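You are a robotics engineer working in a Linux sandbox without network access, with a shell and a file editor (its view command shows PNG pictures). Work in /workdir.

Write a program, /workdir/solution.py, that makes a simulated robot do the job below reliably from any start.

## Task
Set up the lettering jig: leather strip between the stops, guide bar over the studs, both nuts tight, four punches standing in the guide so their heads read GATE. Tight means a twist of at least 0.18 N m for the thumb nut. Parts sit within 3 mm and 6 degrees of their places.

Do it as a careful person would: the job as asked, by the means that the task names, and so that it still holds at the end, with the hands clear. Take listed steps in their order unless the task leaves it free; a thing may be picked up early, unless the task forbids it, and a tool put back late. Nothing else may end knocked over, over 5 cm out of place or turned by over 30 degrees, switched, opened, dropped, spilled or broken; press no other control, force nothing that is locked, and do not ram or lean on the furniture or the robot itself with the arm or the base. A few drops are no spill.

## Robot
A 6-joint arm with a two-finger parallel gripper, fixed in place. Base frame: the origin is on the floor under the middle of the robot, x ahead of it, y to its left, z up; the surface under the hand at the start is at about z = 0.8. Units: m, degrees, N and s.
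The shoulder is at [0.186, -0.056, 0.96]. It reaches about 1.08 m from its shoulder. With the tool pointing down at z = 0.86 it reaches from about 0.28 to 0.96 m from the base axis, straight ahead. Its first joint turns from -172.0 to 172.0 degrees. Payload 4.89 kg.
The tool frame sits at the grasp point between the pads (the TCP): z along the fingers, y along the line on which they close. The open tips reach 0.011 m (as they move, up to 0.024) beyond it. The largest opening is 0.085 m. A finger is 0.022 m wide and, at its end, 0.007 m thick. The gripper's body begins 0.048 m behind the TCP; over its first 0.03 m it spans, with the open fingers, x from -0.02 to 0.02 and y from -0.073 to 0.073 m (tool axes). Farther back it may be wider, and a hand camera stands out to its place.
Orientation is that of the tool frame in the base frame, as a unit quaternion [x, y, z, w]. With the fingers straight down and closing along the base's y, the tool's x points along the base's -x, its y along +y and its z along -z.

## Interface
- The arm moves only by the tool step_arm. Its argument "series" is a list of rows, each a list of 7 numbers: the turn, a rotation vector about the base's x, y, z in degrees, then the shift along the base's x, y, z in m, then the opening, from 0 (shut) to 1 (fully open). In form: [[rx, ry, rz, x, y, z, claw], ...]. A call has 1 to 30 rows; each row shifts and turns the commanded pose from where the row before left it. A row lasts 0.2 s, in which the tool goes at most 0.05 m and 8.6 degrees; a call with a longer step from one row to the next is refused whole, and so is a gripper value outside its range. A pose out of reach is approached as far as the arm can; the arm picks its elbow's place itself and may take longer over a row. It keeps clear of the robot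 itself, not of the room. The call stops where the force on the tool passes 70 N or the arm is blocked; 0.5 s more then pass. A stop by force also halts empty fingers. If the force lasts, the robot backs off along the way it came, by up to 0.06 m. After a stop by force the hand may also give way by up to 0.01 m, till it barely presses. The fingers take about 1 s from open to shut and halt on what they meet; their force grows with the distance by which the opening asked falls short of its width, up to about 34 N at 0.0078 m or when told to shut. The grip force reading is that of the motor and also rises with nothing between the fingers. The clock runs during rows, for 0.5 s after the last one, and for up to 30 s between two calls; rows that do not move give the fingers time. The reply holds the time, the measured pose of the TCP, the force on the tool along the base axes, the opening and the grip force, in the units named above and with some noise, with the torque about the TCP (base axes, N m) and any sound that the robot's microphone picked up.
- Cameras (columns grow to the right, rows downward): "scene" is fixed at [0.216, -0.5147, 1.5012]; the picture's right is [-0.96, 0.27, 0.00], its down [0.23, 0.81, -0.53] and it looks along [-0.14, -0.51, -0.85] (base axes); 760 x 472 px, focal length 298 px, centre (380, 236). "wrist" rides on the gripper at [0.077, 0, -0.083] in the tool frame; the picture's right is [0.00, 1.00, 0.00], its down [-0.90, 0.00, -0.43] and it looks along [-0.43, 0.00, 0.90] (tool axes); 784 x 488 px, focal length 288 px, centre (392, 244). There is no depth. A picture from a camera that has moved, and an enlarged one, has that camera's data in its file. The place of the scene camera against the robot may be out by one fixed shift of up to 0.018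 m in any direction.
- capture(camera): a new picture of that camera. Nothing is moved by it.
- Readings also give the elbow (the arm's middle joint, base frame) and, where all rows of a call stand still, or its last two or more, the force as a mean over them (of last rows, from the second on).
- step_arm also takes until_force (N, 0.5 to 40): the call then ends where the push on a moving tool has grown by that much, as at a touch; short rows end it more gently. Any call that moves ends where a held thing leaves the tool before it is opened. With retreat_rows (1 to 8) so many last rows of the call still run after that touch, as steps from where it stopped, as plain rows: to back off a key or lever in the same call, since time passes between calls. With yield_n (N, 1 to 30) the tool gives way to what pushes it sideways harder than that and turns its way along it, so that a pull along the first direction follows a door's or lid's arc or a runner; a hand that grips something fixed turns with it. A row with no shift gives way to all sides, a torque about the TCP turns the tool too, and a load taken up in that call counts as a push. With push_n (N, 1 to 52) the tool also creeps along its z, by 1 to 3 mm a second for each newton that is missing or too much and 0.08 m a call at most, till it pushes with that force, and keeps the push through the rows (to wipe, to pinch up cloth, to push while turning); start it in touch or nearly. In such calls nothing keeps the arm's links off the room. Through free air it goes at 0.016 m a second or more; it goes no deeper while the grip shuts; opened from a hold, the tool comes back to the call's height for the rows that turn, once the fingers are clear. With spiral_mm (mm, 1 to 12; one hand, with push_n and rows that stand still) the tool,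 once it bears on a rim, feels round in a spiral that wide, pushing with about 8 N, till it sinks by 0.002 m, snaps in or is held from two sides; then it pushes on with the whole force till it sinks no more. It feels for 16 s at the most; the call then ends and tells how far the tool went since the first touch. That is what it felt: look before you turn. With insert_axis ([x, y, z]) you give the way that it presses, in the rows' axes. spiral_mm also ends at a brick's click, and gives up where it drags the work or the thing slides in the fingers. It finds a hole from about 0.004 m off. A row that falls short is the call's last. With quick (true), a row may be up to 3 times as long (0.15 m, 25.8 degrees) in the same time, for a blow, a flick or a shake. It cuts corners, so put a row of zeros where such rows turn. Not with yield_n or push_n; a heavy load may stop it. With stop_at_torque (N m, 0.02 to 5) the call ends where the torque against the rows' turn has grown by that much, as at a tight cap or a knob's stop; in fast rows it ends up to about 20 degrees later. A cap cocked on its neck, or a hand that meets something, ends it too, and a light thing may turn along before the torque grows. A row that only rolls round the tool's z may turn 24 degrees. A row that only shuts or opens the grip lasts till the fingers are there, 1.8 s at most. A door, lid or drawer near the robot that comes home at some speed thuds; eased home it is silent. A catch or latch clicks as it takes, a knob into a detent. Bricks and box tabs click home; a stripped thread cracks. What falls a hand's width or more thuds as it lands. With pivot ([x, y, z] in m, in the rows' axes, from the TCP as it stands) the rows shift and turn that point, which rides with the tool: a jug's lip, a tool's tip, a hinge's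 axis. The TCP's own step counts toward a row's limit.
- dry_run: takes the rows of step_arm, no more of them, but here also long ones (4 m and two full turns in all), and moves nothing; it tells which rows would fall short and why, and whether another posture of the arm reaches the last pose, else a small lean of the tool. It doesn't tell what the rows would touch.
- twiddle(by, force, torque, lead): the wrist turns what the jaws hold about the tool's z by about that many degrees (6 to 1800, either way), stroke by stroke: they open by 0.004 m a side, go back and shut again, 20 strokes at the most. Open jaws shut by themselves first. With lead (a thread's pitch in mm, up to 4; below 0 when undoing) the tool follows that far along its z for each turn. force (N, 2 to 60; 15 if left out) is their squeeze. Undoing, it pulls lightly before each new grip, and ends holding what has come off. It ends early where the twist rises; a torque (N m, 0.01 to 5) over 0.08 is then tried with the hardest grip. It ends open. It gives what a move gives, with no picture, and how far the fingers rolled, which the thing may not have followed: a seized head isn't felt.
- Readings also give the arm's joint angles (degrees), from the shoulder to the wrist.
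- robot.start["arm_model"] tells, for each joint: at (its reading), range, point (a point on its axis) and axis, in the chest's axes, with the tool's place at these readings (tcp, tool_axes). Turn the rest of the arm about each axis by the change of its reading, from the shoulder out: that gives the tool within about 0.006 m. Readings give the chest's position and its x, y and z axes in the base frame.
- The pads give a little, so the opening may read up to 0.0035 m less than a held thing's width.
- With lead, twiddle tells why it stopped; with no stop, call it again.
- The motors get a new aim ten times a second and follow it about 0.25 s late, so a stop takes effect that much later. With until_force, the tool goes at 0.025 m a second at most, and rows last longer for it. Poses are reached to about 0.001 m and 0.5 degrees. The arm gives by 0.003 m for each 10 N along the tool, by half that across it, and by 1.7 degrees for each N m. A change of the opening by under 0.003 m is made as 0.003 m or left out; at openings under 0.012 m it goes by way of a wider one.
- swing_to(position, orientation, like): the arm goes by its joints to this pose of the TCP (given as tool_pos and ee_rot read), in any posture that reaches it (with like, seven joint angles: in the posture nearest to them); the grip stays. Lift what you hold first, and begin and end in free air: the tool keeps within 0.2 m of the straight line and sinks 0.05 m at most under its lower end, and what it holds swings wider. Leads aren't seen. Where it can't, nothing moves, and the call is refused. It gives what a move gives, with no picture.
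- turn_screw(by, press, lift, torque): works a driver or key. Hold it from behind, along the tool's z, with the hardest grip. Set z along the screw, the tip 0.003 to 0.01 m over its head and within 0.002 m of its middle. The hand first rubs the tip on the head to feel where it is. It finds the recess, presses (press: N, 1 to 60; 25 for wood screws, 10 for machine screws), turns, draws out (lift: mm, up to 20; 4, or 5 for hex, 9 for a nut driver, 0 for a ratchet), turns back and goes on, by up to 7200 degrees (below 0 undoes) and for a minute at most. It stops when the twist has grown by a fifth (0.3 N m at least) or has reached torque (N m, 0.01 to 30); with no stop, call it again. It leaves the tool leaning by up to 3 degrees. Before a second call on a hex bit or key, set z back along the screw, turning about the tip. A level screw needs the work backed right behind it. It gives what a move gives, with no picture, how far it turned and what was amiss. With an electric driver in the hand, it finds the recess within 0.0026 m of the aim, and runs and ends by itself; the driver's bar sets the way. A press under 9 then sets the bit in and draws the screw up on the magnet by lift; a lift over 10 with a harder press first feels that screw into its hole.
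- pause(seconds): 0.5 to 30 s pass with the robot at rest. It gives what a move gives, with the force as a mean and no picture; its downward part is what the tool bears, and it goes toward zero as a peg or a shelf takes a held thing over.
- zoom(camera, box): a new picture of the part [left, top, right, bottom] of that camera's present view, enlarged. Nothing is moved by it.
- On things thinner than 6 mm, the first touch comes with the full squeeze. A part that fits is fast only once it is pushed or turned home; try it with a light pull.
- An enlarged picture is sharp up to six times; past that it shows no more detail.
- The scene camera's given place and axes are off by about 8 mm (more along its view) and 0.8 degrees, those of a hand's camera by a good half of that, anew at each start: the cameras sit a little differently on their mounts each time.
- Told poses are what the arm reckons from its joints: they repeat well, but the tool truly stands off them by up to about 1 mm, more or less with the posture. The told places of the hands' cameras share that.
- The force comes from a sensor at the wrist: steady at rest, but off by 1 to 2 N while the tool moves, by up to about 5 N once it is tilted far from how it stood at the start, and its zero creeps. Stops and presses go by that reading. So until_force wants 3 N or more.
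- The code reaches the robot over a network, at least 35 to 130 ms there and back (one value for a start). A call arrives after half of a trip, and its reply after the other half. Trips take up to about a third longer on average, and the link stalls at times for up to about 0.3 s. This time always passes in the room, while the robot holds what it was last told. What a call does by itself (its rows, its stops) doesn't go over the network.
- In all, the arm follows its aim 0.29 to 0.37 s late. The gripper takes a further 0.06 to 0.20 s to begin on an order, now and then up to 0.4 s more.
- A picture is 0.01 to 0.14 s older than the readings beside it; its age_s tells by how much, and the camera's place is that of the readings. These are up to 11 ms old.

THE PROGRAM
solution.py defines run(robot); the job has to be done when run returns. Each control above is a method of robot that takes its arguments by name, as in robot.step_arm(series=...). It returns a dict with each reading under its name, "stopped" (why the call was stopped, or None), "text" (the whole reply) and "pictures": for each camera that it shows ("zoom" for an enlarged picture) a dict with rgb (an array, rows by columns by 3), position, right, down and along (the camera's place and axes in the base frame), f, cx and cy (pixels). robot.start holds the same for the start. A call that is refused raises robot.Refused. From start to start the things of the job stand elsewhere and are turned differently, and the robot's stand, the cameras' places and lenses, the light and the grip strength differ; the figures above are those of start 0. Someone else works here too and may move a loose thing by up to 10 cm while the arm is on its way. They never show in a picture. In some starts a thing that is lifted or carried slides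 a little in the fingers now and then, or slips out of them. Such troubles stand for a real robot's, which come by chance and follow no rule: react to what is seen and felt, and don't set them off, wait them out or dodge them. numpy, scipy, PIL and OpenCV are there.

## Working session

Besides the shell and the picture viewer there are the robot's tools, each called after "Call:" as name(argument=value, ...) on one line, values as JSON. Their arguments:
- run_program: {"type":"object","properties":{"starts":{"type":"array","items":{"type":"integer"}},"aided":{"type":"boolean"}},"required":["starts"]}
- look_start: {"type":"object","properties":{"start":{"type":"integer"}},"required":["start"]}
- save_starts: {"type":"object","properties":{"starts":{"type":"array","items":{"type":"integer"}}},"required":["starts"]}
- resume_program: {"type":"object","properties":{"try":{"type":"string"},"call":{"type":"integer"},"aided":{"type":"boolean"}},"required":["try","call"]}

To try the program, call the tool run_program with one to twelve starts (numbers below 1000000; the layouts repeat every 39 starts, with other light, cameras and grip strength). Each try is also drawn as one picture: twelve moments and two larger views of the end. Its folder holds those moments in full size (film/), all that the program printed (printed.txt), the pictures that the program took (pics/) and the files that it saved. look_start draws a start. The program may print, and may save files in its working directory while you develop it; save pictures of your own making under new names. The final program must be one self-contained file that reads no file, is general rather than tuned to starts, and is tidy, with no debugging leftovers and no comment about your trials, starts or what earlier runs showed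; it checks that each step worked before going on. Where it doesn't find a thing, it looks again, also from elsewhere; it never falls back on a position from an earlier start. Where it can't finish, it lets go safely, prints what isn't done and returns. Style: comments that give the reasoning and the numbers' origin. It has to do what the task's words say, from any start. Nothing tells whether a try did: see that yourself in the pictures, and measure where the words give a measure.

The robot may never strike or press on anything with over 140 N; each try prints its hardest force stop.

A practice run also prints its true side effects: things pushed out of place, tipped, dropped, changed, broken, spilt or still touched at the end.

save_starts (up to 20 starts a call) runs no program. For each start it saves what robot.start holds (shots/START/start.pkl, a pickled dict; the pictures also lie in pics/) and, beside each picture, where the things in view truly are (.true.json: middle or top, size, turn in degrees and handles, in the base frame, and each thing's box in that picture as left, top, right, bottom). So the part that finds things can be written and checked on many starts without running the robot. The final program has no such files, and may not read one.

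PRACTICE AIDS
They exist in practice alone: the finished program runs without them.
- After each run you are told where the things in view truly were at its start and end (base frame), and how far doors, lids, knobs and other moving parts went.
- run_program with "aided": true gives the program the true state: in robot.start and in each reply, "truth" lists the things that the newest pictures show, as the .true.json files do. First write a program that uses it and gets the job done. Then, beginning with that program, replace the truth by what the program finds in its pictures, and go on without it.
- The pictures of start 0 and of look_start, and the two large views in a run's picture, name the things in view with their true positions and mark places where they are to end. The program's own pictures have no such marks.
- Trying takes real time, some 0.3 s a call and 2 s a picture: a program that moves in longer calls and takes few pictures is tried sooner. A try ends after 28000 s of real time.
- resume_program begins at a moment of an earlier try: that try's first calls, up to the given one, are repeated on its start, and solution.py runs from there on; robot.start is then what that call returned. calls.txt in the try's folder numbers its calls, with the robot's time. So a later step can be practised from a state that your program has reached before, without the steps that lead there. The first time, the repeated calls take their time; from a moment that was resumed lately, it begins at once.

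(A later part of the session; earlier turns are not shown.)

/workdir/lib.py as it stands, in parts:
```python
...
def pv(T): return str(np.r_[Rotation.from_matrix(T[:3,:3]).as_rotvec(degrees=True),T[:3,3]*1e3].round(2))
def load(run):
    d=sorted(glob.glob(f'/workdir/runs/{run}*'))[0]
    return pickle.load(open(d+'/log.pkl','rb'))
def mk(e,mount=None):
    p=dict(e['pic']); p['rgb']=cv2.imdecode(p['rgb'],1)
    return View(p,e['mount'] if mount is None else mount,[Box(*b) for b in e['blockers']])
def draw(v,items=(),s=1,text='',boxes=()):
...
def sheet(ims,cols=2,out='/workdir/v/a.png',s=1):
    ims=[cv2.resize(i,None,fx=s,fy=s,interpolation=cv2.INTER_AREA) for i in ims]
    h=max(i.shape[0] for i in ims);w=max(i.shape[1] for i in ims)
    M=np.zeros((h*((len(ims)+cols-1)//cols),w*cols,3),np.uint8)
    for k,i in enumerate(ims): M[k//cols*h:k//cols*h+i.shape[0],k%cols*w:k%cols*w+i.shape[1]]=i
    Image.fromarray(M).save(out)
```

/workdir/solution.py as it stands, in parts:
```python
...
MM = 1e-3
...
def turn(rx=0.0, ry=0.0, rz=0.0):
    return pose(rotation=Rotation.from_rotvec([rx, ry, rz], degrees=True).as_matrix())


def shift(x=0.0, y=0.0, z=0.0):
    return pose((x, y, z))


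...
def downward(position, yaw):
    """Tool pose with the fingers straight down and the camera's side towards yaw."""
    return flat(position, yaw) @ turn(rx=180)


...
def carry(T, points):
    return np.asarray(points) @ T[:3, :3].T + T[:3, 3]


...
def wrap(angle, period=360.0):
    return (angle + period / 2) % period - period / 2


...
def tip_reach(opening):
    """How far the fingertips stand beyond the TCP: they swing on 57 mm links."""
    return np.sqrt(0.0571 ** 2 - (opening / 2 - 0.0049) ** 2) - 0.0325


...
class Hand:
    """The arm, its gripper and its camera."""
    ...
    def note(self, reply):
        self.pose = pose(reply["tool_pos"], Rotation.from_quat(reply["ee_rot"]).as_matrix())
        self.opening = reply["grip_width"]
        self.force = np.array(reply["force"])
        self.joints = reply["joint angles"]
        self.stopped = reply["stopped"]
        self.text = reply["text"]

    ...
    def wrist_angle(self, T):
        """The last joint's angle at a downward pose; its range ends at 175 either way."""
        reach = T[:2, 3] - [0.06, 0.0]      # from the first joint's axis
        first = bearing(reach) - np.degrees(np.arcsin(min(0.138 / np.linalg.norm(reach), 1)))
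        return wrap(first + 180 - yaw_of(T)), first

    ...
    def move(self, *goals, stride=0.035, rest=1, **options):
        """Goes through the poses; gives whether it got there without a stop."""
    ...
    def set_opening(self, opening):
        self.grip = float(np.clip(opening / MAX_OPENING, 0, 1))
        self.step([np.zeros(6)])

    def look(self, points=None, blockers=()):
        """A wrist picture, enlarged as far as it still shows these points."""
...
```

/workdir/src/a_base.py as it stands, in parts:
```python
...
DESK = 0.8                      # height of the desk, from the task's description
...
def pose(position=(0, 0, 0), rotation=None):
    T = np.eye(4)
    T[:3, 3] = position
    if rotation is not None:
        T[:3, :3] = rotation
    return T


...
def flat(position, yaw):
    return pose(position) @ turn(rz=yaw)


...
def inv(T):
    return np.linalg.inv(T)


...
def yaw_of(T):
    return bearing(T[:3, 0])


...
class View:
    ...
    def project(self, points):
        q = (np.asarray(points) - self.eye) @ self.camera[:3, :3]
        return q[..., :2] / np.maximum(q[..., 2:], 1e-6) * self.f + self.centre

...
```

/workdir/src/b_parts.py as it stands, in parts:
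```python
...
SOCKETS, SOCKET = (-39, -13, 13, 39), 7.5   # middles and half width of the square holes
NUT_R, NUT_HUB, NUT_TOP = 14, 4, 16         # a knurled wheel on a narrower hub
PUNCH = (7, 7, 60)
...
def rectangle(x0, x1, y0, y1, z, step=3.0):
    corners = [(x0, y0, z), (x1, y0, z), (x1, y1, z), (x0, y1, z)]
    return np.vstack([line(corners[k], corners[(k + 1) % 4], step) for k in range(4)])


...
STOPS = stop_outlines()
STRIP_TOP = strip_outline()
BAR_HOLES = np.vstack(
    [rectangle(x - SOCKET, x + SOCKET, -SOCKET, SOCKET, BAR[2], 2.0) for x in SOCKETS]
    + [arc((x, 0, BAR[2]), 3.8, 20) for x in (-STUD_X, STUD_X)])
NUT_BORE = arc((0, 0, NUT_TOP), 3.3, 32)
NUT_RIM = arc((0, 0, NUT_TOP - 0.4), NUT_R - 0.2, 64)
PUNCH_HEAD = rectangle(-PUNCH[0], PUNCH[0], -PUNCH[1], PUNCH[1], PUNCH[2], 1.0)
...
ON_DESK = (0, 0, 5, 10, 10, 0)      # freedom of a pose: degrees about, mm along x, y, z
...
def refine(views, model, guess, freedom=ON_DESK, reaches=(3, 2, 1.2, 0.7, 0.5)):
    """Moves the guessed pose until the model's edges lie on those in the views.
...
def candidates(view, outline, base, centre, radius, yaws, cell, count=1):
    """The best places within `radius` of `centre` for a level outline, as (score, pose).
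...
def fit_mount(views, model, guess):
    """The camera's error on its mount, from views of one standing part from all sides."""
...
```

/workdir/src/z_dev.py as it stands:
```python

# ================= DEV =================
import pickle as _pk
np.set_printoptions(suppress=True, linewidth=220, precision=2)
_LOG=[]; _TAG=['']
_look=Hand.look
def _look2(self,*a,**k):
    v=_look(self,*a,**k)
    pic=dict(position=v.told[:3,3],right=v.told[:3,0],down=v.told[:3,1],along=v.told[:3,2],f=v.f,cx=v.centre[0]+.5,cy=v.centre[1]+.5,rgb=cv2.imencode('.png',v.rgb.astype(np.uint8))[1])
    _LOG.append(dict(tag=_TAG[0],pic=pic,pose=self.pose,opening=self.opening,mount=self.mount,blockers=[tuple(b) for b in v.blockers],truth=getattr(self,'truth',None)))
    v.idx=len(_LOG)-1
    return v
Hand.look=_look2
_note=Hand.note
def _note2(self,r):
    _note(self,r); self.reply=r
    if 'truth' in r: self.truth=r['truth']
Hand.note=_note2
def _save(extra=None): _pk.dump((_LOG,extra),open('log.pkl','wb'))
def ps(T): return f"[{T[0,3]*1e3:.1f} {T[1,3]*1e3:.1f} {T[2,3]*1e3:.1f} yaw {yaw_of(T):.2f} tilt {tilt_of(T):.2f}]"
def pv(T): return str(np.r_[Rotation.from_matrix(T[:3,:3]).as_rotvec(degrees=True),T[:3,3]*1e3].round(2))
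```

Call:
run_program(starts=[4,9,10,12,15,28], aided=true)

```text
start 4: the program ran to its end; ended at 36 s after 22 calls; force stops 0; side effects: none; picture: runs/007_start4/film.png
truly, at the start (base frame, m): lettering jig middle [0.369, -0.552, 0.826], turned -8.0 degrees; leather strip middle [0.185, -0.463, 0.802], turned 106.0 degrees; guide bar middle [0.395, -0.46, 0.809], turned 160.0 degrees; letter punch middle [0.546, -0.48, 0.835], turned 156.0 degrees; letter punch middle [0.565, -0.436, 0.835], turned 156.0 degrees; letter punch middle [0.59, -0.5, 0.835], turned 156.0 degrees; letter punch middle [0.609, -0.456, 0.835], turned 156.0 degrees; thumb nut middle [0.227, -0.597, 0.808], turned 23.0 degrees; thumb nut middle [0.147, -0.543, 0.808], turned 69.0 degrees; wooden rest middle [0.237, -0.427, 0.805], turned -100.0 degrees; badge blank middle [0.123, -0.651, 0.803], turned 170.0 degrees; badge blank middle [0.054, -0.639, 0.803], turned 170.0 degrees; badge blank middle [-0.015, -0.628, 0.803], turned 170.0 degrees
truly, at the end (base frame, m): lettering jig middle [0.369, -0.552, 0.826], turned -8.0 degrees; leather strip middle [0.185, -0.463, 0.802], turned 106.0 degrees; guide bar middle [0.395, -0.46, 0.809], turned 160.0 degrees; letter punch middle [0.546, -0.48, 0.835], turned 156.0 degrees; letter punch middle [0.565, -0.436, 0.835], turned 156.0 degrees; letter punch middle [0.59, -0.5, 0.835], turned 156.0 degrees; letter punch middle [0.609, -0.456, 0.835], turned 156.0 degrees; thumb nut middle [0.227, -0.597, 0.808], turned 23.0 degrees; thumb nut middle [0.147, -0.543, 0.808], turned 69.0 degrees; pencil middle [0.397, -0.798, 0.895], turned -10.0 degrees; pencil middle [0.442, -0.806, 0.895], turned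 -10.0 degrees; wooden rest middle [0.237, -0.427, 0.805], turned -100.0 degrees; pencil middle [0.486, -0.813, 0.895], turned -10.0 degrees; punch rack middle [0.577, -0.468, 0.81], turned 156.0 degrees; pencil stand middle [0.442, -0.806, 0.825], turned 170.0 degrees; leather key fob middle [0.304, -0.783, 0.802], turned 170.0 degrees

start 9: the program ran to its end; ended at 36 s after 22 calls; force stops 0; side effects: none; picture: runs/007_start9/film.png
truly, at the start (base frame, m): lettering jig middle [0.504, -0.576, 0.826], turned 167.0 degrees; leather strip middle [0.382, -0.439, 0.812], turned -125.0 degrees; guide bar middle [0.571, -0.455, 0.809], turned -51.0 degrees; letter punch middle [0.671, -0.623, 0.835], turned 164.0 degrees; letter punch middle [0.685, -0.577, 0.835], turned 164.0 degrees; letter punch middle [0.717, -0.637, 0.835], turned 164.0 degrees; letter punch middle [0.731, -0.59, 0.835], turned 164.0 degrees; thumb nut middle [0.352, -0.594, 0.808], turned 86.0 degrees; thumb nut middle [0.291, -0.445, 0.808], turned -44.0 degrees; badge blank middle [0.171, -0.637, 0.803], turned 167.0 degrees; badge blank middle [0.103, -0.622, 0.803], turned 167.0 degrees; badge blank middle [0.239, -0.653, 0.803], turned 167.0 degrees; booklet middle [-0.018, -0.614, 0.802], turned 167.0 degrees; leather key fob middle [0.295, -0.769, 0.802], turned 167.0 degrees; wooden rest middle [0.382, -0.439, 0.805], turned -125.0 degrees; leather key fob middle [0.353, -0.782, 0.802], turned 167.0 degrees
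truly, at the end (base frame, m): lettering jig middle [0.504, -0.576, 0.826], turned 167.0 degrees; leather strip middle [0.382, -0.439, 0.812], turned -125.0 degrees; guide bar middle [0.571, -0.455, 0.809], turned -51.0 degrees; letter punch middle [0.671, -0.623, 0.835], turned 164.0 degrees; letter punch middle [0.685, -0.577, 0.835], turned 164.0 degrees; letter punch middle [0.717, -0.637, 0.835], turned 164.0 degrees; letter punch middle [0.731, -0.59, 0.835], turned 164.0 degrees; thumb nut middle [0.352, -0.594, 0.808], turned 86.0 degrees; thumb nut middle [0.291, -0.445, 0.808], turned -44.0 degrees; pencil middle [0.504, -0.817, 0.895], turned -13.0 degrees; pencil middle [0.548, -0.827, 0.895], turned -13.0 degrees; pencil middle [0.592, -0.837, 0.895], turned -13.0 degrees; wooden rest middle [0.382, -0.439, 0.805], turned -125.0 degrees; punch rack middle [0.701, -0.607, 0.81], turned 164.0 degrees; pencil stand middle [0.548, -0.827, 0.825], turned 167.0 degrees; leather key fob middle [0.412, -0.796, 0.802], turned 167.0 degrees
truly, parts that move: laminator power switch slides from 0 (shut) to 14 (open) mm: 0 at the start, 0 to 0 on the way, 0 at the end

start 10: the program ran to its end; ended at 33 s after 22 calls; force stops 0; side effects: none; picture: runs/007_start10/film.png
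truly, at the start (base frame, m): lettering jig middle [0.485, 0.488, 0.826], turned -96.0 degrees; leather strip middle [0.367, 0.358, 0.81], turned 170.0 degrees; guide bar middle [0.385, 0.527, 0.809], turned -98.0 degrees; letter punch middle [0.501, 0.643, 0.835], turned -104.0 degrees; letter punch middle [0.455, 0.654, 0.835], turned -104.0 degrees; letter punch middle [0.513, 0.689, 0.835], turned -104.0 degrees; letter punch middle [0.466, 0.701, 0.835], turned -104.0 degrees; thumb nut middle [0.503, 0.342, 0.808], turned 77.0 degrees; thumb nut middle [0.578, 0.397, 0.808], turned 7.0 degrees; wooden rest middle [0.365, 0.334, 0.805], turned -6.0 degrees; badge blank middle [0.596, 0.236, 0.803], turned -96.0 degrees; badge blank middle [0.59, 0.166, 0.803], turned -96.0 degrees; badge blank middle [0.583, 0.097, 0.803], turned -96.0 degrees; booklet middle [0.591, -0.025, 0.802], turned -96.0 degrees
truly, at the end (base frame, m): lettering jig middle [0.485, 0.488, 0.826], turned -96.0 degrees; leather strip middle [0.367, 0.358, 0.81], turned 170.0 degrees; guide bar middle [0.385, 0.527, 0.809], turned -98.0 degrees; letter punch middle [0.501, 0.643, 0.835], turned -104.0 degrees; letter punch middle [0.455, 0.654, 0.835], turned -104.0 degrees; letter punch middle [0.513, 0.689, 0.835], turned -104.0 degrees; letter punch middle [0.466, 0.701, 0.835], turned -104.0 degrees; thumb nut middle [0.503, 0.342, 0.808], turned 77.0 degrees; thumb nut middle [0.578, 0.397, 0.808], turned 7.0 degrees; pencil middle [0.724, 0.52, 0.895], turned 84.0 degrees; pencil middle [0.729, 0.565, 0.895], turned 84.0 degrees; pencil middle [0.733, 0.609, 0.895], turned 84.0 degrees; punch rack middle [0.484, 0.672, 0.81], turned -104.0 degrees; wooden rest middle [0.365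, 0.334, 0.805], turned -6.0 degrees; pencil stand middle [0.729, 0.565, 0.825], turned -96.0 degrees; leather key fob middle [0.715, 0.425, 0.802], turned -96.0 degrees

start 12: the program ran to its end; ended at 33 s after 22 calls; force stops 0; side effects: none; picture: runs/007_start12/film.png
truly, at the start (base frame, m): lettering jig middle [0.57, -0.359, 0.826], turned -67.0 degrees; leather strip middle [0.337, -0.341, 0.812], turned -112.0 degrees; guide bar middle [0.475, -0.218, 0.809], turned -156.0 degrees; letter punch middle [0.677, -0.281, 0.835], turned -163.0 degrees; letter punch middle [0.663, -0.235, 0.835], turned -163.0 degrees; letter punch middle [0.723, -0.267, 0.835], turned -163.0 degrees; letter punch middle [0.709, -0.221, 0.835], turned -163.0 degrees; thumb nut middle [0.46, -0.313, 0.808], turned 19.0 degrees; thumb nut middle [0.324, -0.448, 0.808], turned 34.0 degrees; wooden rest middle [0.337, -0.341, 0.805], turned -112.0 degrees; badge blank middle [0.337, -0.54, 0.803], turned -168.0 degrees; pencil middle [0.646, -0.576, 0.895], turned 12.0 degrees; leather key fob middle [0.494, -0.608, 0.802], turned -168.0 degrees; pencil middle [0.69, -0.567, 0.895], turned 12.0 degrees; leather key fob middle [0.436, -0.621, 0.802], turned -168.0 degrees; badge blank middle [0.268, -0.554, 0.803], turned -168.0 degrees
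truly, at the end (base frame, m): lettering jig middle [0.57, -0.359, 0.826], turned -67.0 degrees; leather strip middle [0.337, -0.341, 0.812], turned -112.0 degrees; guide bar middle [0.475, -0.218, 0.809], turned -156.0 degrees; letter punch middle [0.677, -0.281, 0.835], turned -163.0 degrees; letter punch middle [0.663, -0.235, 0.835], turned -163.0 degrees; letter punch middle [0.723, -0.267, 0.835], turned -163.0 degrees; letter punch middle [0.709, -0.221, 0.835], turned -163.0 degrees; thumb nut middle [0.46, -0.313, 0.808], turned 19.0 degrees; thumb nut middle [0.324, -0.448, 0.808], turned 34.0 degrees; pencil middle [0.646, -0.576, 0.895], turned 12.0 degrees; pencil middle [0.69, -0.567, 0.895], turned 12.0 degrees; pencil middle [0.734, -0.558, 0.895], turned 12.0 degrees; punch rack middle [0.693, -0.251, 0.81], turned -163.0 degrees; pencil stand middle [0.69, -0.567, 0.825], turned -168.0 degrees; wooden rest middle [0.337, -0.341, 0.805], turned -112.0 degrees; leather key fob middle [0.553, -0.596, 0.802], turned -168.0 degrees

start 15: the program ran to its end; ended at 37 s after 22 calls; force stops 0; side effects: none; picture: runs/007_start15/film.png
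truly, at the start (base frame, m): lettering jig middle [0.529, -0.53, 0.826], turned 177.0 degrees; leather strip middle [0.308, -0.464, 0.812], turned 5.0 degrees; guide bar middle [0.607, -0.4, 0.809], turned 156.0 degrees; letter punch middle [0.688, -0.58, 0.835], turned -178.0 degrees; letter punch middle [0.687, -0.532, 0.835], turned -178.0 degrees; letter punch middle [0.736, -0.578, 0.835], turned -178.0 degrees; letter punch middle [0.735, -0.53, 0.835], turned -178.0 degrees; thumb nut middle [0.355, -0.538, 0.808], turned 12.0 degrees; thumb nut middle [0.428, -0.644, 0.808], turned -8.0 degrees
truly, at the end (base frame, m): lettering jig middle [0.529, -0.53, 0.826], turned 177.0 degrees; leather strip middle [0.308, -0.464, 0.812], turned 5.0 degrees; guide bar middle [0.607, -0.4, 0.809], turned 156.0 degrees; letter punch middle [0.688, -0.58, 0.835], turned -178.0 degrees; letter punch middle [0.687, -0.532, 0.835], turned -178.0 degrees; letter punch middle [0.736, -0.578, 0.835], turned -178.0 degrees; letter punch middle [0.735, -0.53, 0.835], turned -178.0 degrees; thumb nut middle [0.355, -0.538, 0.808], turned 12.0 degrees; thumb nut middle [0.428, -0.644, 0.808], turned -8.0 degrees; pencil middle [0.573, -0.767, 0.895], turned -3.0 degrees; pencil middle [0.618, -0.769, 0.895], turned -3.0 degrees; pencil middle [0.663, -0.771, 0.895], turned -3.0 degrees; punch rack middle [0.712, -0.555, 0.81], turned -178.0 degrees; pencil stand middle [0.618, -0.769, 0.825], turned 177.0 degrees; wooden rest middle [0.305, -0.445, 0.805], turned -80.0 degrees; leather key fob middle [0.478, -0.763, 0.802], turned 177.0 degrees
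short cal None 0.0024294609123203612
short leather strip None 0.0020740657228201457

start 28: the program ran to its end; ended at 37 s after 22 calls; force stops 0; side effects: none; picture: runs/007_start28/film.png
truly, at the start (base frame, m): lettering jig middle [0.763, -0.427, 0.826], turned -165.0 degrees; leather strip middle [0.567, -0.347, 0.812], turned -52.0 degrees; guide bar middle [0.7, -0.298, 0.809], turned -146.0 degrees; letter punch middle [0.883, -0.301, 0.835], turned -179.0 degrees; letter punch middle [0.883, -0.253, 0.835], turned -179.0 degrees; letter punch middle [0.931, -0.301, 0.835], turned -179.0 degrees; letter punch middle [0.931, -0.253, 0.835], turned -179.0 degrees; thumb nut middle [0.664, -0.596, 0.808], turned -22.0 degrees; thumb nut middle [0.554, -0.47, 0.808], turned 8.0 degrees; wooden rest middle [0.567, -0.347, 0.805], turned -52.0 degrees; badge blank middle [0.566, -0.619, 0.803], turned -165.0 degrees; badge blank middle [0.498, -0.636, 0.803], turned -165.0 degrees
truly, at the end (base frame, m): lettering jig middle [0.763, -0.427, 0.826], turned -165.0 degrees; leather strip middle [0.567, -0.347, 0.812], turned -52.0 degrees; guide bar middle [0.7, -0.298, 0.809], turned -146.0 degrees; letter punch middle [0.883, -0.301, 0.835], turned -179.0 degrees; letter punch middle [0.883, -0.253, 0.835], turned -179.0 degrees; letter punch middle [0.931, -0.301, 0.835], turned -179.0 degrees; letter punch middle [0.931, -0.253, 0.835], turned -179.0 degrees; thumb nut middle [0.664, -0.596, 0.808], turned -22.0 degrees; thumb nut middle [0.554, -0.47, 0.808], turned 8.0 degrees; pencil middle [0.877, -0.64, 0.895], turned 15.0 degrees; pencil middle [0.92, -0.628, 0.895], turned 15.0 degrees; pencil middle [0.964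, -0.617, 0.895], turned 15.0 degrees; punch rack middle [0.907, -0.277, 0.81], turned -179.0 degrees; wooden rest middle [0.567, -0.347, 0.805], turned -52.0 degrees; pencil stand middle [0.92, -0.628, 0.825], turned -165.0 degrees; leather key fob middle [0.785, -0.664, 0.802], turned -165.0 degrees
short over2 None 0.0020493901531919217
```

```bash
cd /workdir; cat > t3.py <<'E'
from lib import *
ims=[];ims2=[]
for s in (4,9,10,12,15,28):
    L,th=load(f'007_start{s}')
    ims.append(draw(mk(L[0]),text=str(s)))
    for e in L:
        if e['tag'] in('leather strip','thumb nut','rack'): ims2.append(draw(mk(e)))
sheet(ims); sheet(ims2,4,'v/b.png',.45)
E
python3 t3.py
```

```text
(no output)
```

View /workdir/v/a.png

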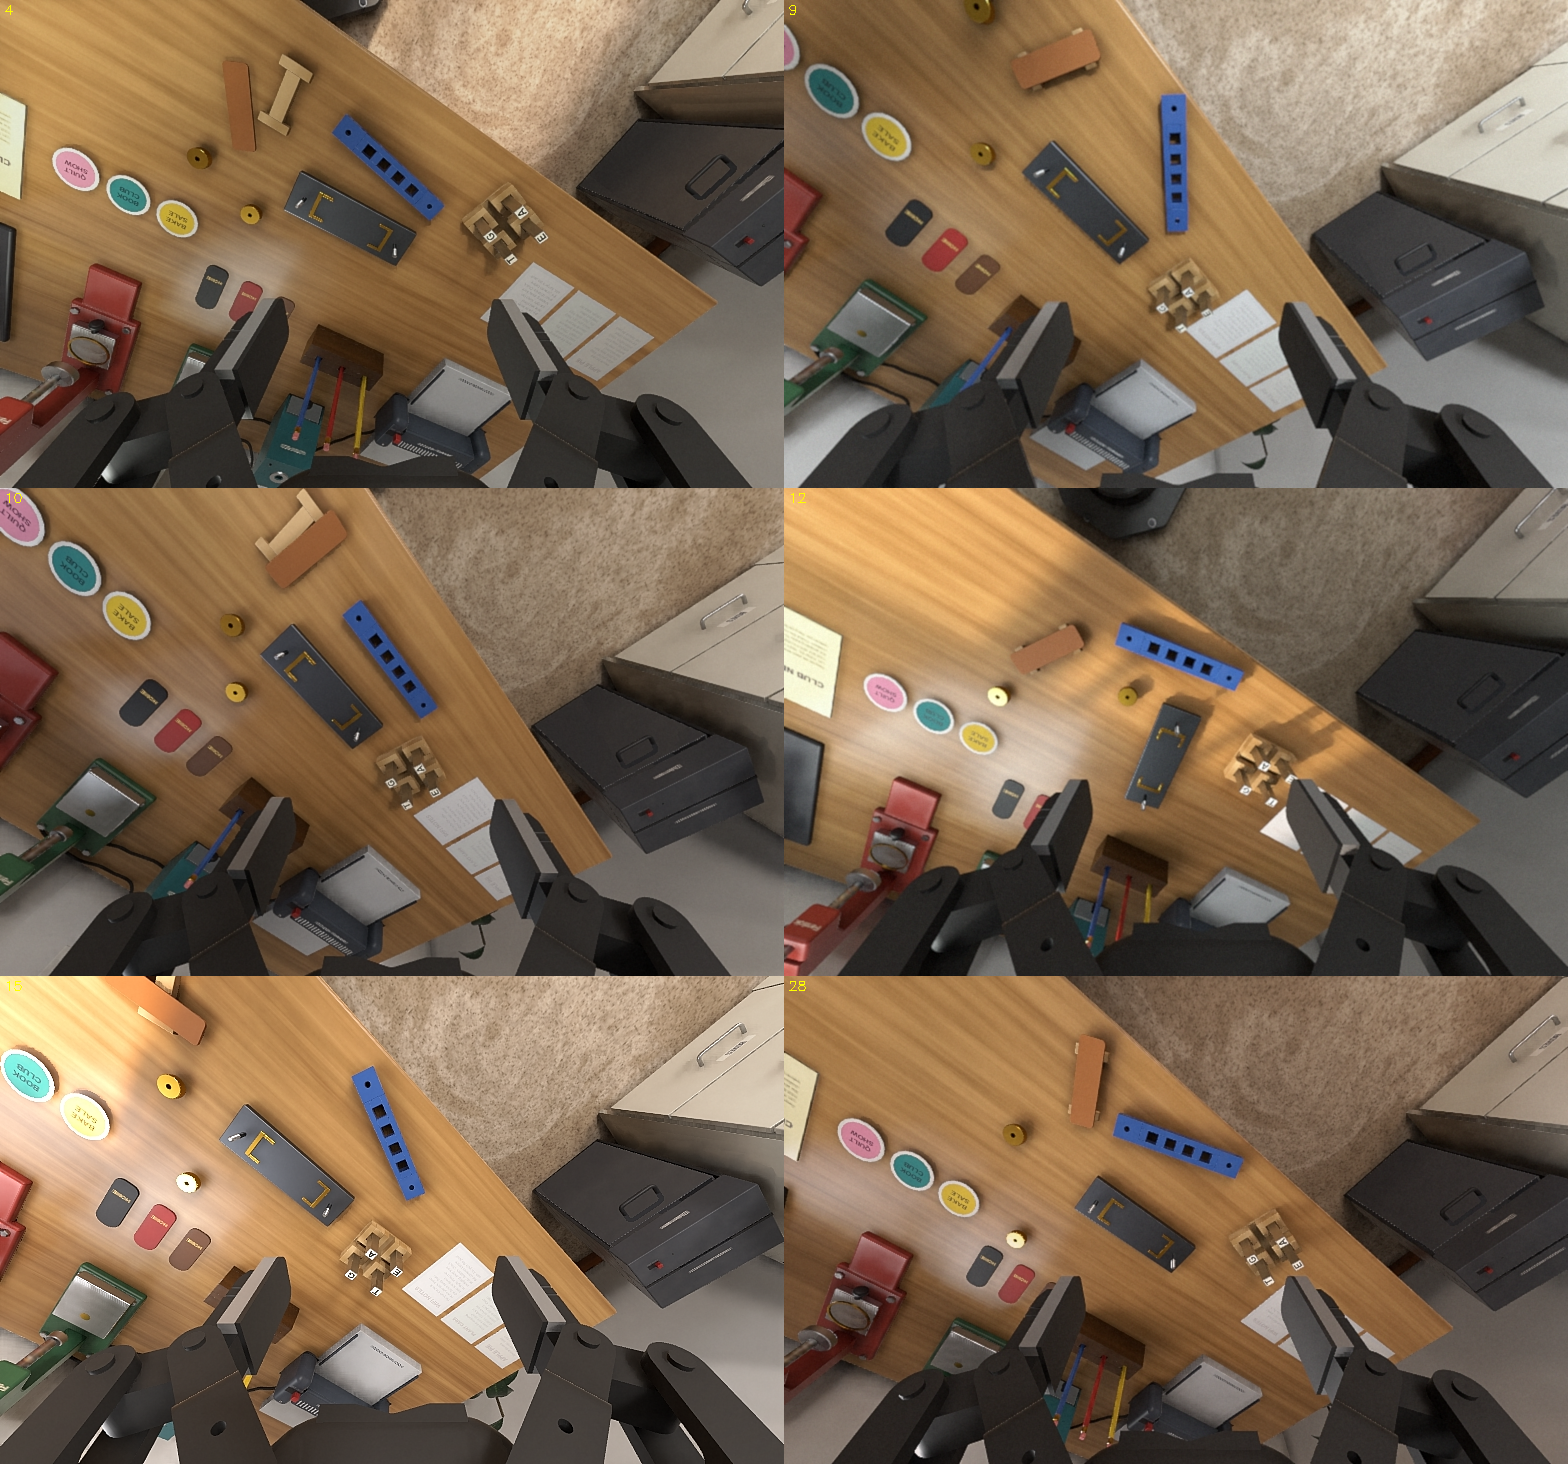

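View /workdir/v/b.png

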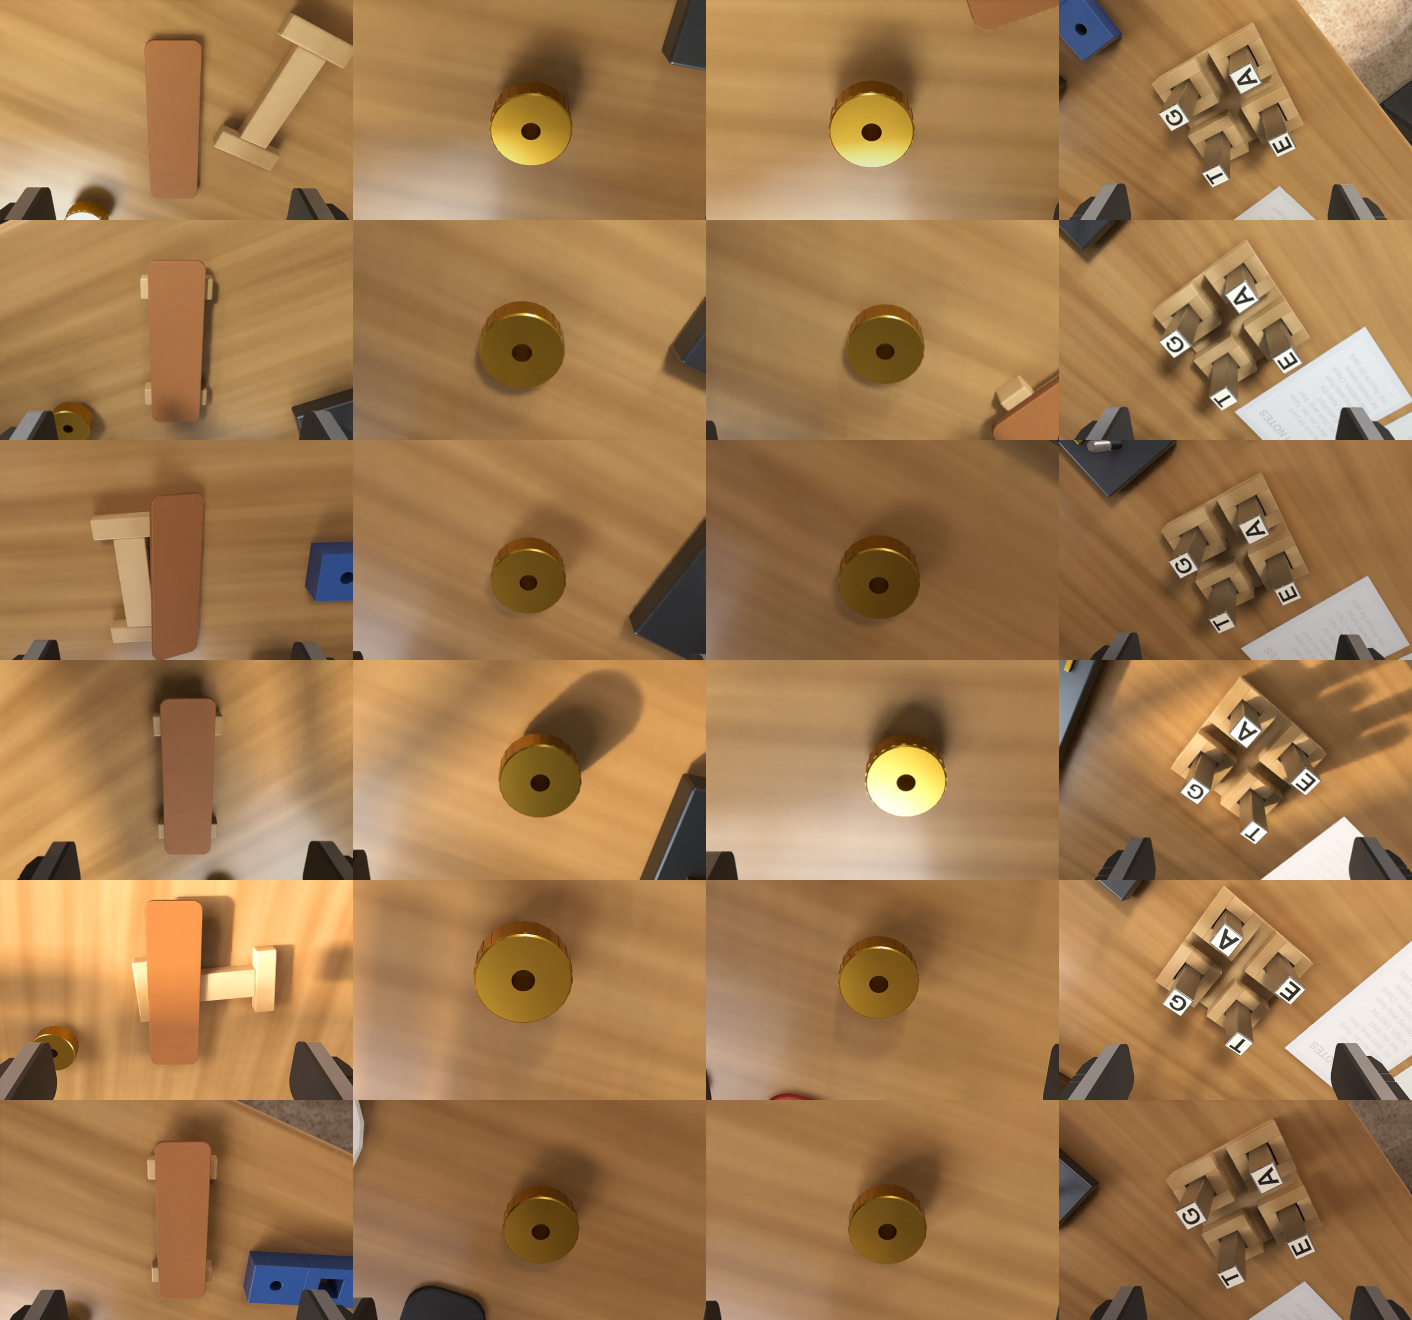

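```bash
cd /workdir; cat > t4.py <<'E'
from lib import *
BT=np.vstack([rectangle(-90,90,-15,15,18),BAR_HOLES])
ims=[]
for s in (4,9,10,12,15,28):
    L,th=load(f'007_start{s}')
    get=lambda n:[t for t in th if t['name']==n]
    P=lambda t: flat((*t['centre'][:2],t['foot_top_z'][0]),t['yaw'])
    V=[mk(e) for e in L if e['tag']=='cal']; B=P(get('guide bar')[0])
    for v in V:
        sc,T=candidates(v,BT,DESK,B[:3,3],.02,yaw_of(B)+np.arange(-4,4.1,1),.001)[0]
        f=refine([v],bar_edges,T,(1,1,5,10,10,10)); v.alone=f.pose; print(round(sc,2),round(f.support,2),end='; ')
    m,T,e=fit_mount(V,bar_edges,B); print('\n',s,pv(m),pv(inv(B)@T),round(e,3))
    for n,model,out in [('leather strip',strip_edges,STRIP_TOP),('thumb nut',nut_edges,np.vstack([NUT_BORE,NUT_RIM])),('lettering jig',jig_edges,np.vstack([rectangle(-95,95,-32,32,15),STOPS]))]:
        for t,e in zip(get(n),[e for e in L if e['tag']==n]):
            v=mk(e,m); G=P(t)
            sc,T=candidates(v,out,G[2,3],G[:3,3],.01,yaw_of(G)+np.arange(-4,4.1,1),.0007)[0]
            f=refine([v],model,T); print('   ',n,round(sc,2),pv(inv(G)@f.pose),round(f.support,2),f.seen)
            if s in(9,12) and len(ims)<8: 
                im=draw(v,[(model,f.pose)],2); c=(v.project(f.pose[:3,3]+[0,0,.01])*2).astype(int); ims.append(im[:,max(c[0]-260,0):c[0]+260] if n!='thumb nut' else im[max(c[1]-244,0):c[1]+244,c[0]-260:c[0]+260])
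sheet([ims[0],ims[3],np.vstack([ims[1],ims[6]])],3)
E
python3 t4.py
```

```text
0.91 1.0; 0.91 0.99; 0.92 0.93; 0.95 0.94; 
 4 [ 0.02 -0.09 -0.34  2.27 -1.29 -4.17] [0.   0.   0.28 0.32 0.05 0.  ] 0.094
    leather strip 0.84 [0.   0.   0.3  0.69 0.54 0.  ] 0.98 177
    thumb nut 0.95 [ 0.    0.    2.01  0.16 -0.4   0.  ] 0.9 108
    thumb nut 0.95 [ 0.    0.   -4.   -0.18 -0.14  0.  ] 0.88 108
    lettering jig 0.81 [ 0.    0.    0.4  -0.55 -0.37  0.  ] 0.93 320
0.96 0.98; 0.97 0.98; 0.98 0.96; 0.97 0.99; 
 9 [-0.18  0.17 -0.21 -0.07 -2.14 -0.25] [ 0.    0.   -0.47 -0.91 -0.01  0.  ] 0.099
    leather strip 0.82 [ 0.    0.   -0.15 -0.23 -0.31  0.  ] 0.98 177
    thumb nut 0.85 [ 0.    0.    4.   -0.03  0.45  0.  ] 0.92 108
    thumb nut 0.86 [ 0.    0.   -1.   -0.29  0.9   0.  ] 0.93 108
    lettering jig 0.85 [ 0.    0.   -0.05  0.56 -0.43  0.  ] 0.96 320
0.92 1.0; 0.88 0.96; 0.93 0.95; 0.92 0.96; 
 10 [ 0.29 -0.24 -0.2   0.05 -5.56 -7.57] [0.   0.   0.34 0.53 0.12 0.  ] 0.096
    leather strip 0.67 [ 0.    0.   -0.11 -2.05  1.53  0.  ] 0.48 177
    thumb nut 0.83 [ 0.    0.    2.   -0.24  0.02  0.  ] 0.88 108
    thumb nut 0.81 [ 0.    0.   -1.   -0.11 -0.13  0.  ] 0.87 108
    lettering jig 0.82 [0.   0.   0.35 0.4  0.2  0.  ] 0.88 320
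0.8 0.98; 0.71 0.99; 0.76 0.95; 0.81 0.89; 
 12 [ 0.14 -0.13  0.21 -5.58  2.06 -7.95] [ 0.    0.   -0.28 -0.03  0.71  0.  ] 0.117
    leather strip 0.85 [0.   0.   0.3  0.94 0.31 0.  ] 0.84 176
    thumb nut 0.91 [ 0.    0.   -1.   -0.43 -0.95  0.  ] 0.94 108
    thumb nut 0.95 [ 0.    0.    1.   -0.33 -0.75  0.  ] 0.94 108
    lettering jig 0.85 [ 0.    0.    0.03  0.73 -0.23  0.  ] 0.82 320
0.91 1.0; 0.83 0.96; 0.83 1.0; 0.86 1.0; 
 15 [-0.48  0.22  0.2   0.    6.6  -1.81] [ 0.    0.   -0.35 -0.16 -0.11  0.  ] 0.08
    leather strip 0.89 [ 0.    0.    0.09 -0.49 -0.68  0.  ] 0.86 177
    thumb nut 0.91 [ 0.    0.   -1.    0.71 -0.5   0.  ] 0.91 108
    thumb nut 0.9 [0.   0.   2.   0.21 0.13 0.  ] 0.94 108
    lettering jig 0.86 [ 0.    0.    0.47 -0.08  0.21  0.  ] 0.96 312
0.88 0.98; 0.82 1.0; 0.83 0.99; 0.86 0.97; 
 28 [-0.17 -0.14 -0.01 -2.65 -1.96 -5.75] [ 0.    0.    0.36  0.08 -0.09  0.  ] 0.11
    leather strip 0.82 [ 0.    0.    0.05 -0.59  0.23  0.  ] 0.86 177
    thumb nut 0.83 [ 0.    0.    4.    0.81 -0.28  0.  ] 0.94 108
    thumb nut 0.88 [ 0.    0.   -2.    0.16 -0.56  0.  ] 0.94 108
    lettering jig 0.82 [ 0.    0.   -0.24 -1.28 -0.35  0.  ] 0.91 320
```

View /workdir/v/a.png

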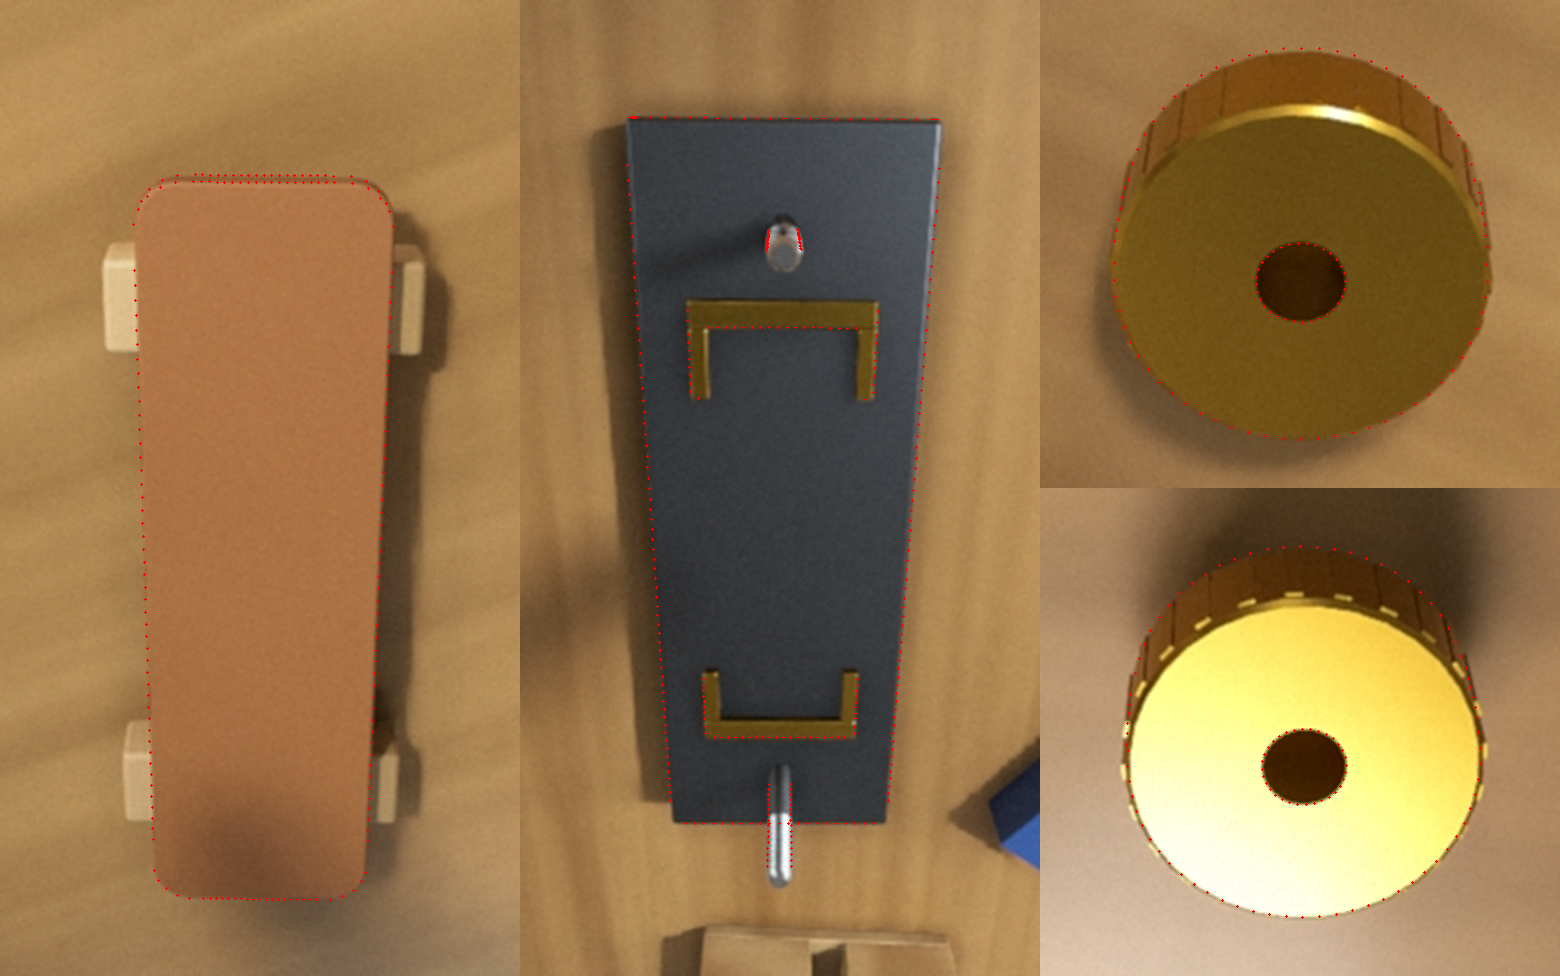

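```bash
cd /workdir; sed -i 's/NUT_R, NUT_HUB, NUT_TOP = 14, 4, 16 /NUT_R, NUT_HUB, NUT_TOP = 14, 5, 16 /' src/b_parts.py
cat > exp2.py <<'E'
def viewpoint(target, yaw, distance, side=0.0):
    T = downward(target, yaw)
    return T @ shift(-0.0766 + 0.43 * distance, side, 0.0824 - 0.903 * distance)
BOXC=lambda T,h,z0,z1: carry(T,np.array(list(itertools.product((-h[0],h[0]),(-h[1],h[1]),(z0,z1))))*MM)
BT=np.vstack([rectangle(-90,90,-15,15,18),BAR_HOLES])
JT=np.vstack([rectangle(-95,95,-32,32,15),STOPS])
def run(robot):
  try: run2(robot)
  finally: _save(robot.start['truth'])
def run2(robot):
    h=Hand(robot)
    th=robot.start['truth']
    get=lambda n:[t for t in th if t['name']==n]
    P=lambda t: flat((*t['centre'][:2],t['foot_top_z'][0]),t['yaw'])
    def yaw_for(p,wrist): return h.wrist_angle(pose(p))[1]+180-wrist
    def good(T): return T if abs(h.wrist_angle(T)[0])<=90 else T@turn(rz=180)
    def up(z=.95):
        T=h.aim.copy(); T[2,3]=max(z,T[2,3]); h.move(T,rest=0)
    def travel(T,z=.95):
        A=h.aim.copy(); A[2,3]=max(z,A[2,3]); B=T.copy(); B[2,3]=max(z,T[2,3]); h.move(A,B,T,rest=2)
    def st(m): print('  ',m,ps(h.pose),'w %.1f'%(h.opening*1e3),h.force,h.reply['moment'],(h.stopped or '')[:40],h.reply['clock'])
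    def loc(v,out,model,G,fr=ON_DESK):
        sc,T=candidates(v,out,G[2,3],G[:3,3],.012,yaw_of(G)+np.arange(-4,4.1,1),.0008)[0]
        f=refine([v],model,T,fr); print('  loc',v.idx,round(sc,2),ps(f.pose),round(f.support,2),f.seen); return f.pose
    bar=P(get('guide bar')[0]); V=[]
    for wrist,dist,side in [(0,.30,.09),(-120,.22,0),(-40,.22,-.06),(120,.22,0)]:
        _TAG[0]='cal'
        travel(viewpoint(bar[:3,3]+[0,0,.009],yaw_for(bar[:3,3],wrist),dist,side)); v=h.look(BOXC(bar,(105,30),0,18))
        v.alone=loc(v,BT,bar_edges,bar,(1,1,5,10,10,10)); V.append(v)
    h.mount,bar,e=fit_mount(V,bar_edges,bar); print(pv(h.mount),e)
    def pick(G,out,model,width,tipz,hh,top,margin=.012):
        h.grip=(width+margin)/.085
        travel(downward(G[:3,3]+[0,0,.08+top*MM],yaw_of(G)))
        T=loc(h.look(BOXC(G,hh,0,top)),out,model,G)
        if model is nut_edges: T=flat(T[:3,3],yaw_of(G))
        goal=downward(T[:3,3]+[0,0,tipz+tip_reach(width)],yaw_of(T))
        h.move(shift(z=.008)@goal,rest=0); h.move(goal,stride=.002,until_force=4); st('at')
        h.set_opening(0); st('shut')
        held=inv(h.pose)@T
        v=h.look(BOXC(T,hh,0,top)); f=refine([v],model,T); held=inv(h.pose)@f.pose; print('  held',v.idx,pv(turn(rx=180)@held),round(f.support,2))
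        return held
    def inhand(held,model,hh,top):
        G=h.pose@held; v=h.look(BOXC(G,hh,0,top)); f=refine([v],model,G,(.5,3,.5,5,.7,2)); held=inv(h.pose)@f.pose; print('  held',v.idx,pv(turn(rx=180)@held),round(f.support,2))
        return held
    def settle(goal):
        h.move(goal,rest=1); print('  err',pv(inv(goal)@h.pose))
    # strip
    _TAG[0]='jig'; jig=good(P(get('lettering jig')[0]))
    travel(viewpoint(jig[:3,3],yaw_of(jig),.22)); jig=loc(h.look(BOXC(jig,(110,47),0,53)),JT,jig_edges,jig)
    _TAG[0]='strip'; print('STRIP')
    held=pick(good(P(get('leather strip')[0])),STRIP_TOP,strip_edges,.031,.0004,(65,30),4)
    seat=jig@shift(z=.015)
    travel(shift(z=.012)@seat@inv(held)); st('hover')
    held=inhand(held,strip_edges,(100,40),4)
    settle(shift(z=.005)@seat@inv(held)); h.move(shift(z=-.004)@seat@inv(held),stride=.002,until_force=5); st('down'); print('  rel',pv(inv(seat)@h.pose@held))
    h.set_opening(.042); up()
    v=h.look(BOXC(jig,(110,47),0,53)); print(pv(inv(seat)@loc(v,STRIP_TOP,strip_edges,seat)))
    _TAG[0]='bar'; print('BAR')
    held=pick(good(bar),BT,bar_edges,.030,.004,(100,30),18)
    seat=jig@shift(z=.019)
    travel(shift(z=.042)@seat@inv(held)); st('hover')
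    held=inhand(held,bar_edges,(100,40),18)
    settle(shift(z=.037)@seat@inv(held)); h.move(shift(z=-.004)@seat@inv(held),stride=.002,until_force=6); st('down'); print('  rel',pv(inv(seat)@h.pose@held))
    h.set_opening(.042); up()
    v=h.look(BOXC(jig,(110,47),0,53)); B=loc(v,BT,bar_edges,seat); print(pv(inv(seat)@B))
    for k,t in enumerate(get('thumb nut')):
        _TAG[0]='nut'; print('NUT')
        G=P(t); G=flat(G[:3,3],yaw_for(G[:3,3],0))
        held=pick(G,np.vstack([NUT_BORE,NUT_RIM]),nut_edges,.028,.005,(25,25),16)
        p=carry(jig,[(-.074,.074)[k],0,.053]); seat=flat(p,yaw_for(p,0))
        travel(shift(z=.008)@seat@inv(held)); st('hover')
        held=inhand(held,nut_edges,(40,40),16)
        settle(shift(z=.003)@seat@inv(held)); h.move(shift(z=-.018)@seat@inv(held),stride=.002,until_force=5); st('down'); print('  rel',pv(inv(seat)@h.pose@held))
        h.look(BOXC(seat,(50,50),-15,16))
        for i in range(5):
            r=robot.twiddle(by=1800 if i or k else 360,force=15,torque=.25,lead=1.0); h.note(r); h.aim=h.pose
            st('tw'); print('    ',[k for k in r if k not in('text','truth','pictures','stopped','clock','tool_pos','ee_rot','force','moment','grip_width','grasp_force','joint angles','elbow','chest position','chest axes')],r['stopped'],r['joint angles'][-1]); print(r['text'].split('chest axes')[1][50:],'|',r['text'].split('clock')[0])
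            G=flat([*p[:2],(h.pose@held)[2,3]],0)
            v=h.look(BOXC(G,(50,50),-5,16)); f=refine([v],nut_edges,G,(0,0,0,.3,.3,5)); print('    nut',v.idx,ps(f.pose),f.support)
            if 'twist' in (r['stopped'] or ''): break
        h.grip=h.opening/.085; up()
    _TAG[0]='punch'; print('PUNCH')
    ts=get('letter punch'); G=P(ts[0])
    held=pick(G,PUNCH_HEAD,head_edges,.014,.032,(20,20),60)
    if abs(wrap(yaw_of(B)-yaw_of(G)))>90: B=B@turn(rz=180)
    seat=B@shift(-.039,0,0)
    travel(shift(z=.07)@seat@inv(held),.96); h.look(BOXC(h.pose@held,(25,25),-5,60))
    travel(shift(z=.022)@seat@inv(held),.86); st('hover')
    held2=inhand(held,punch_edges,(25,25),60)
    settle(shift(z=.020)@seat@inv(held));h.look(BOXC(h.pose@held,(15,15),-5,15)); h.move(shift(z=-.004)@seat@inv(held),stride=.002,until_force=5); st('down'); print('  rel',pv(inv(seat)@h.pose@held))
    h.look(BOXC(h.pose@held,(25,25),10,60))
    h.set_opening(.026); up(.97); h.look(BOXC(jig,(110,47),0,53))
E
cat src/a_*.py src/b_*.py src/d_*.py src/z_dev.py exp2.py > solution.py
```

```text
(no output)
```

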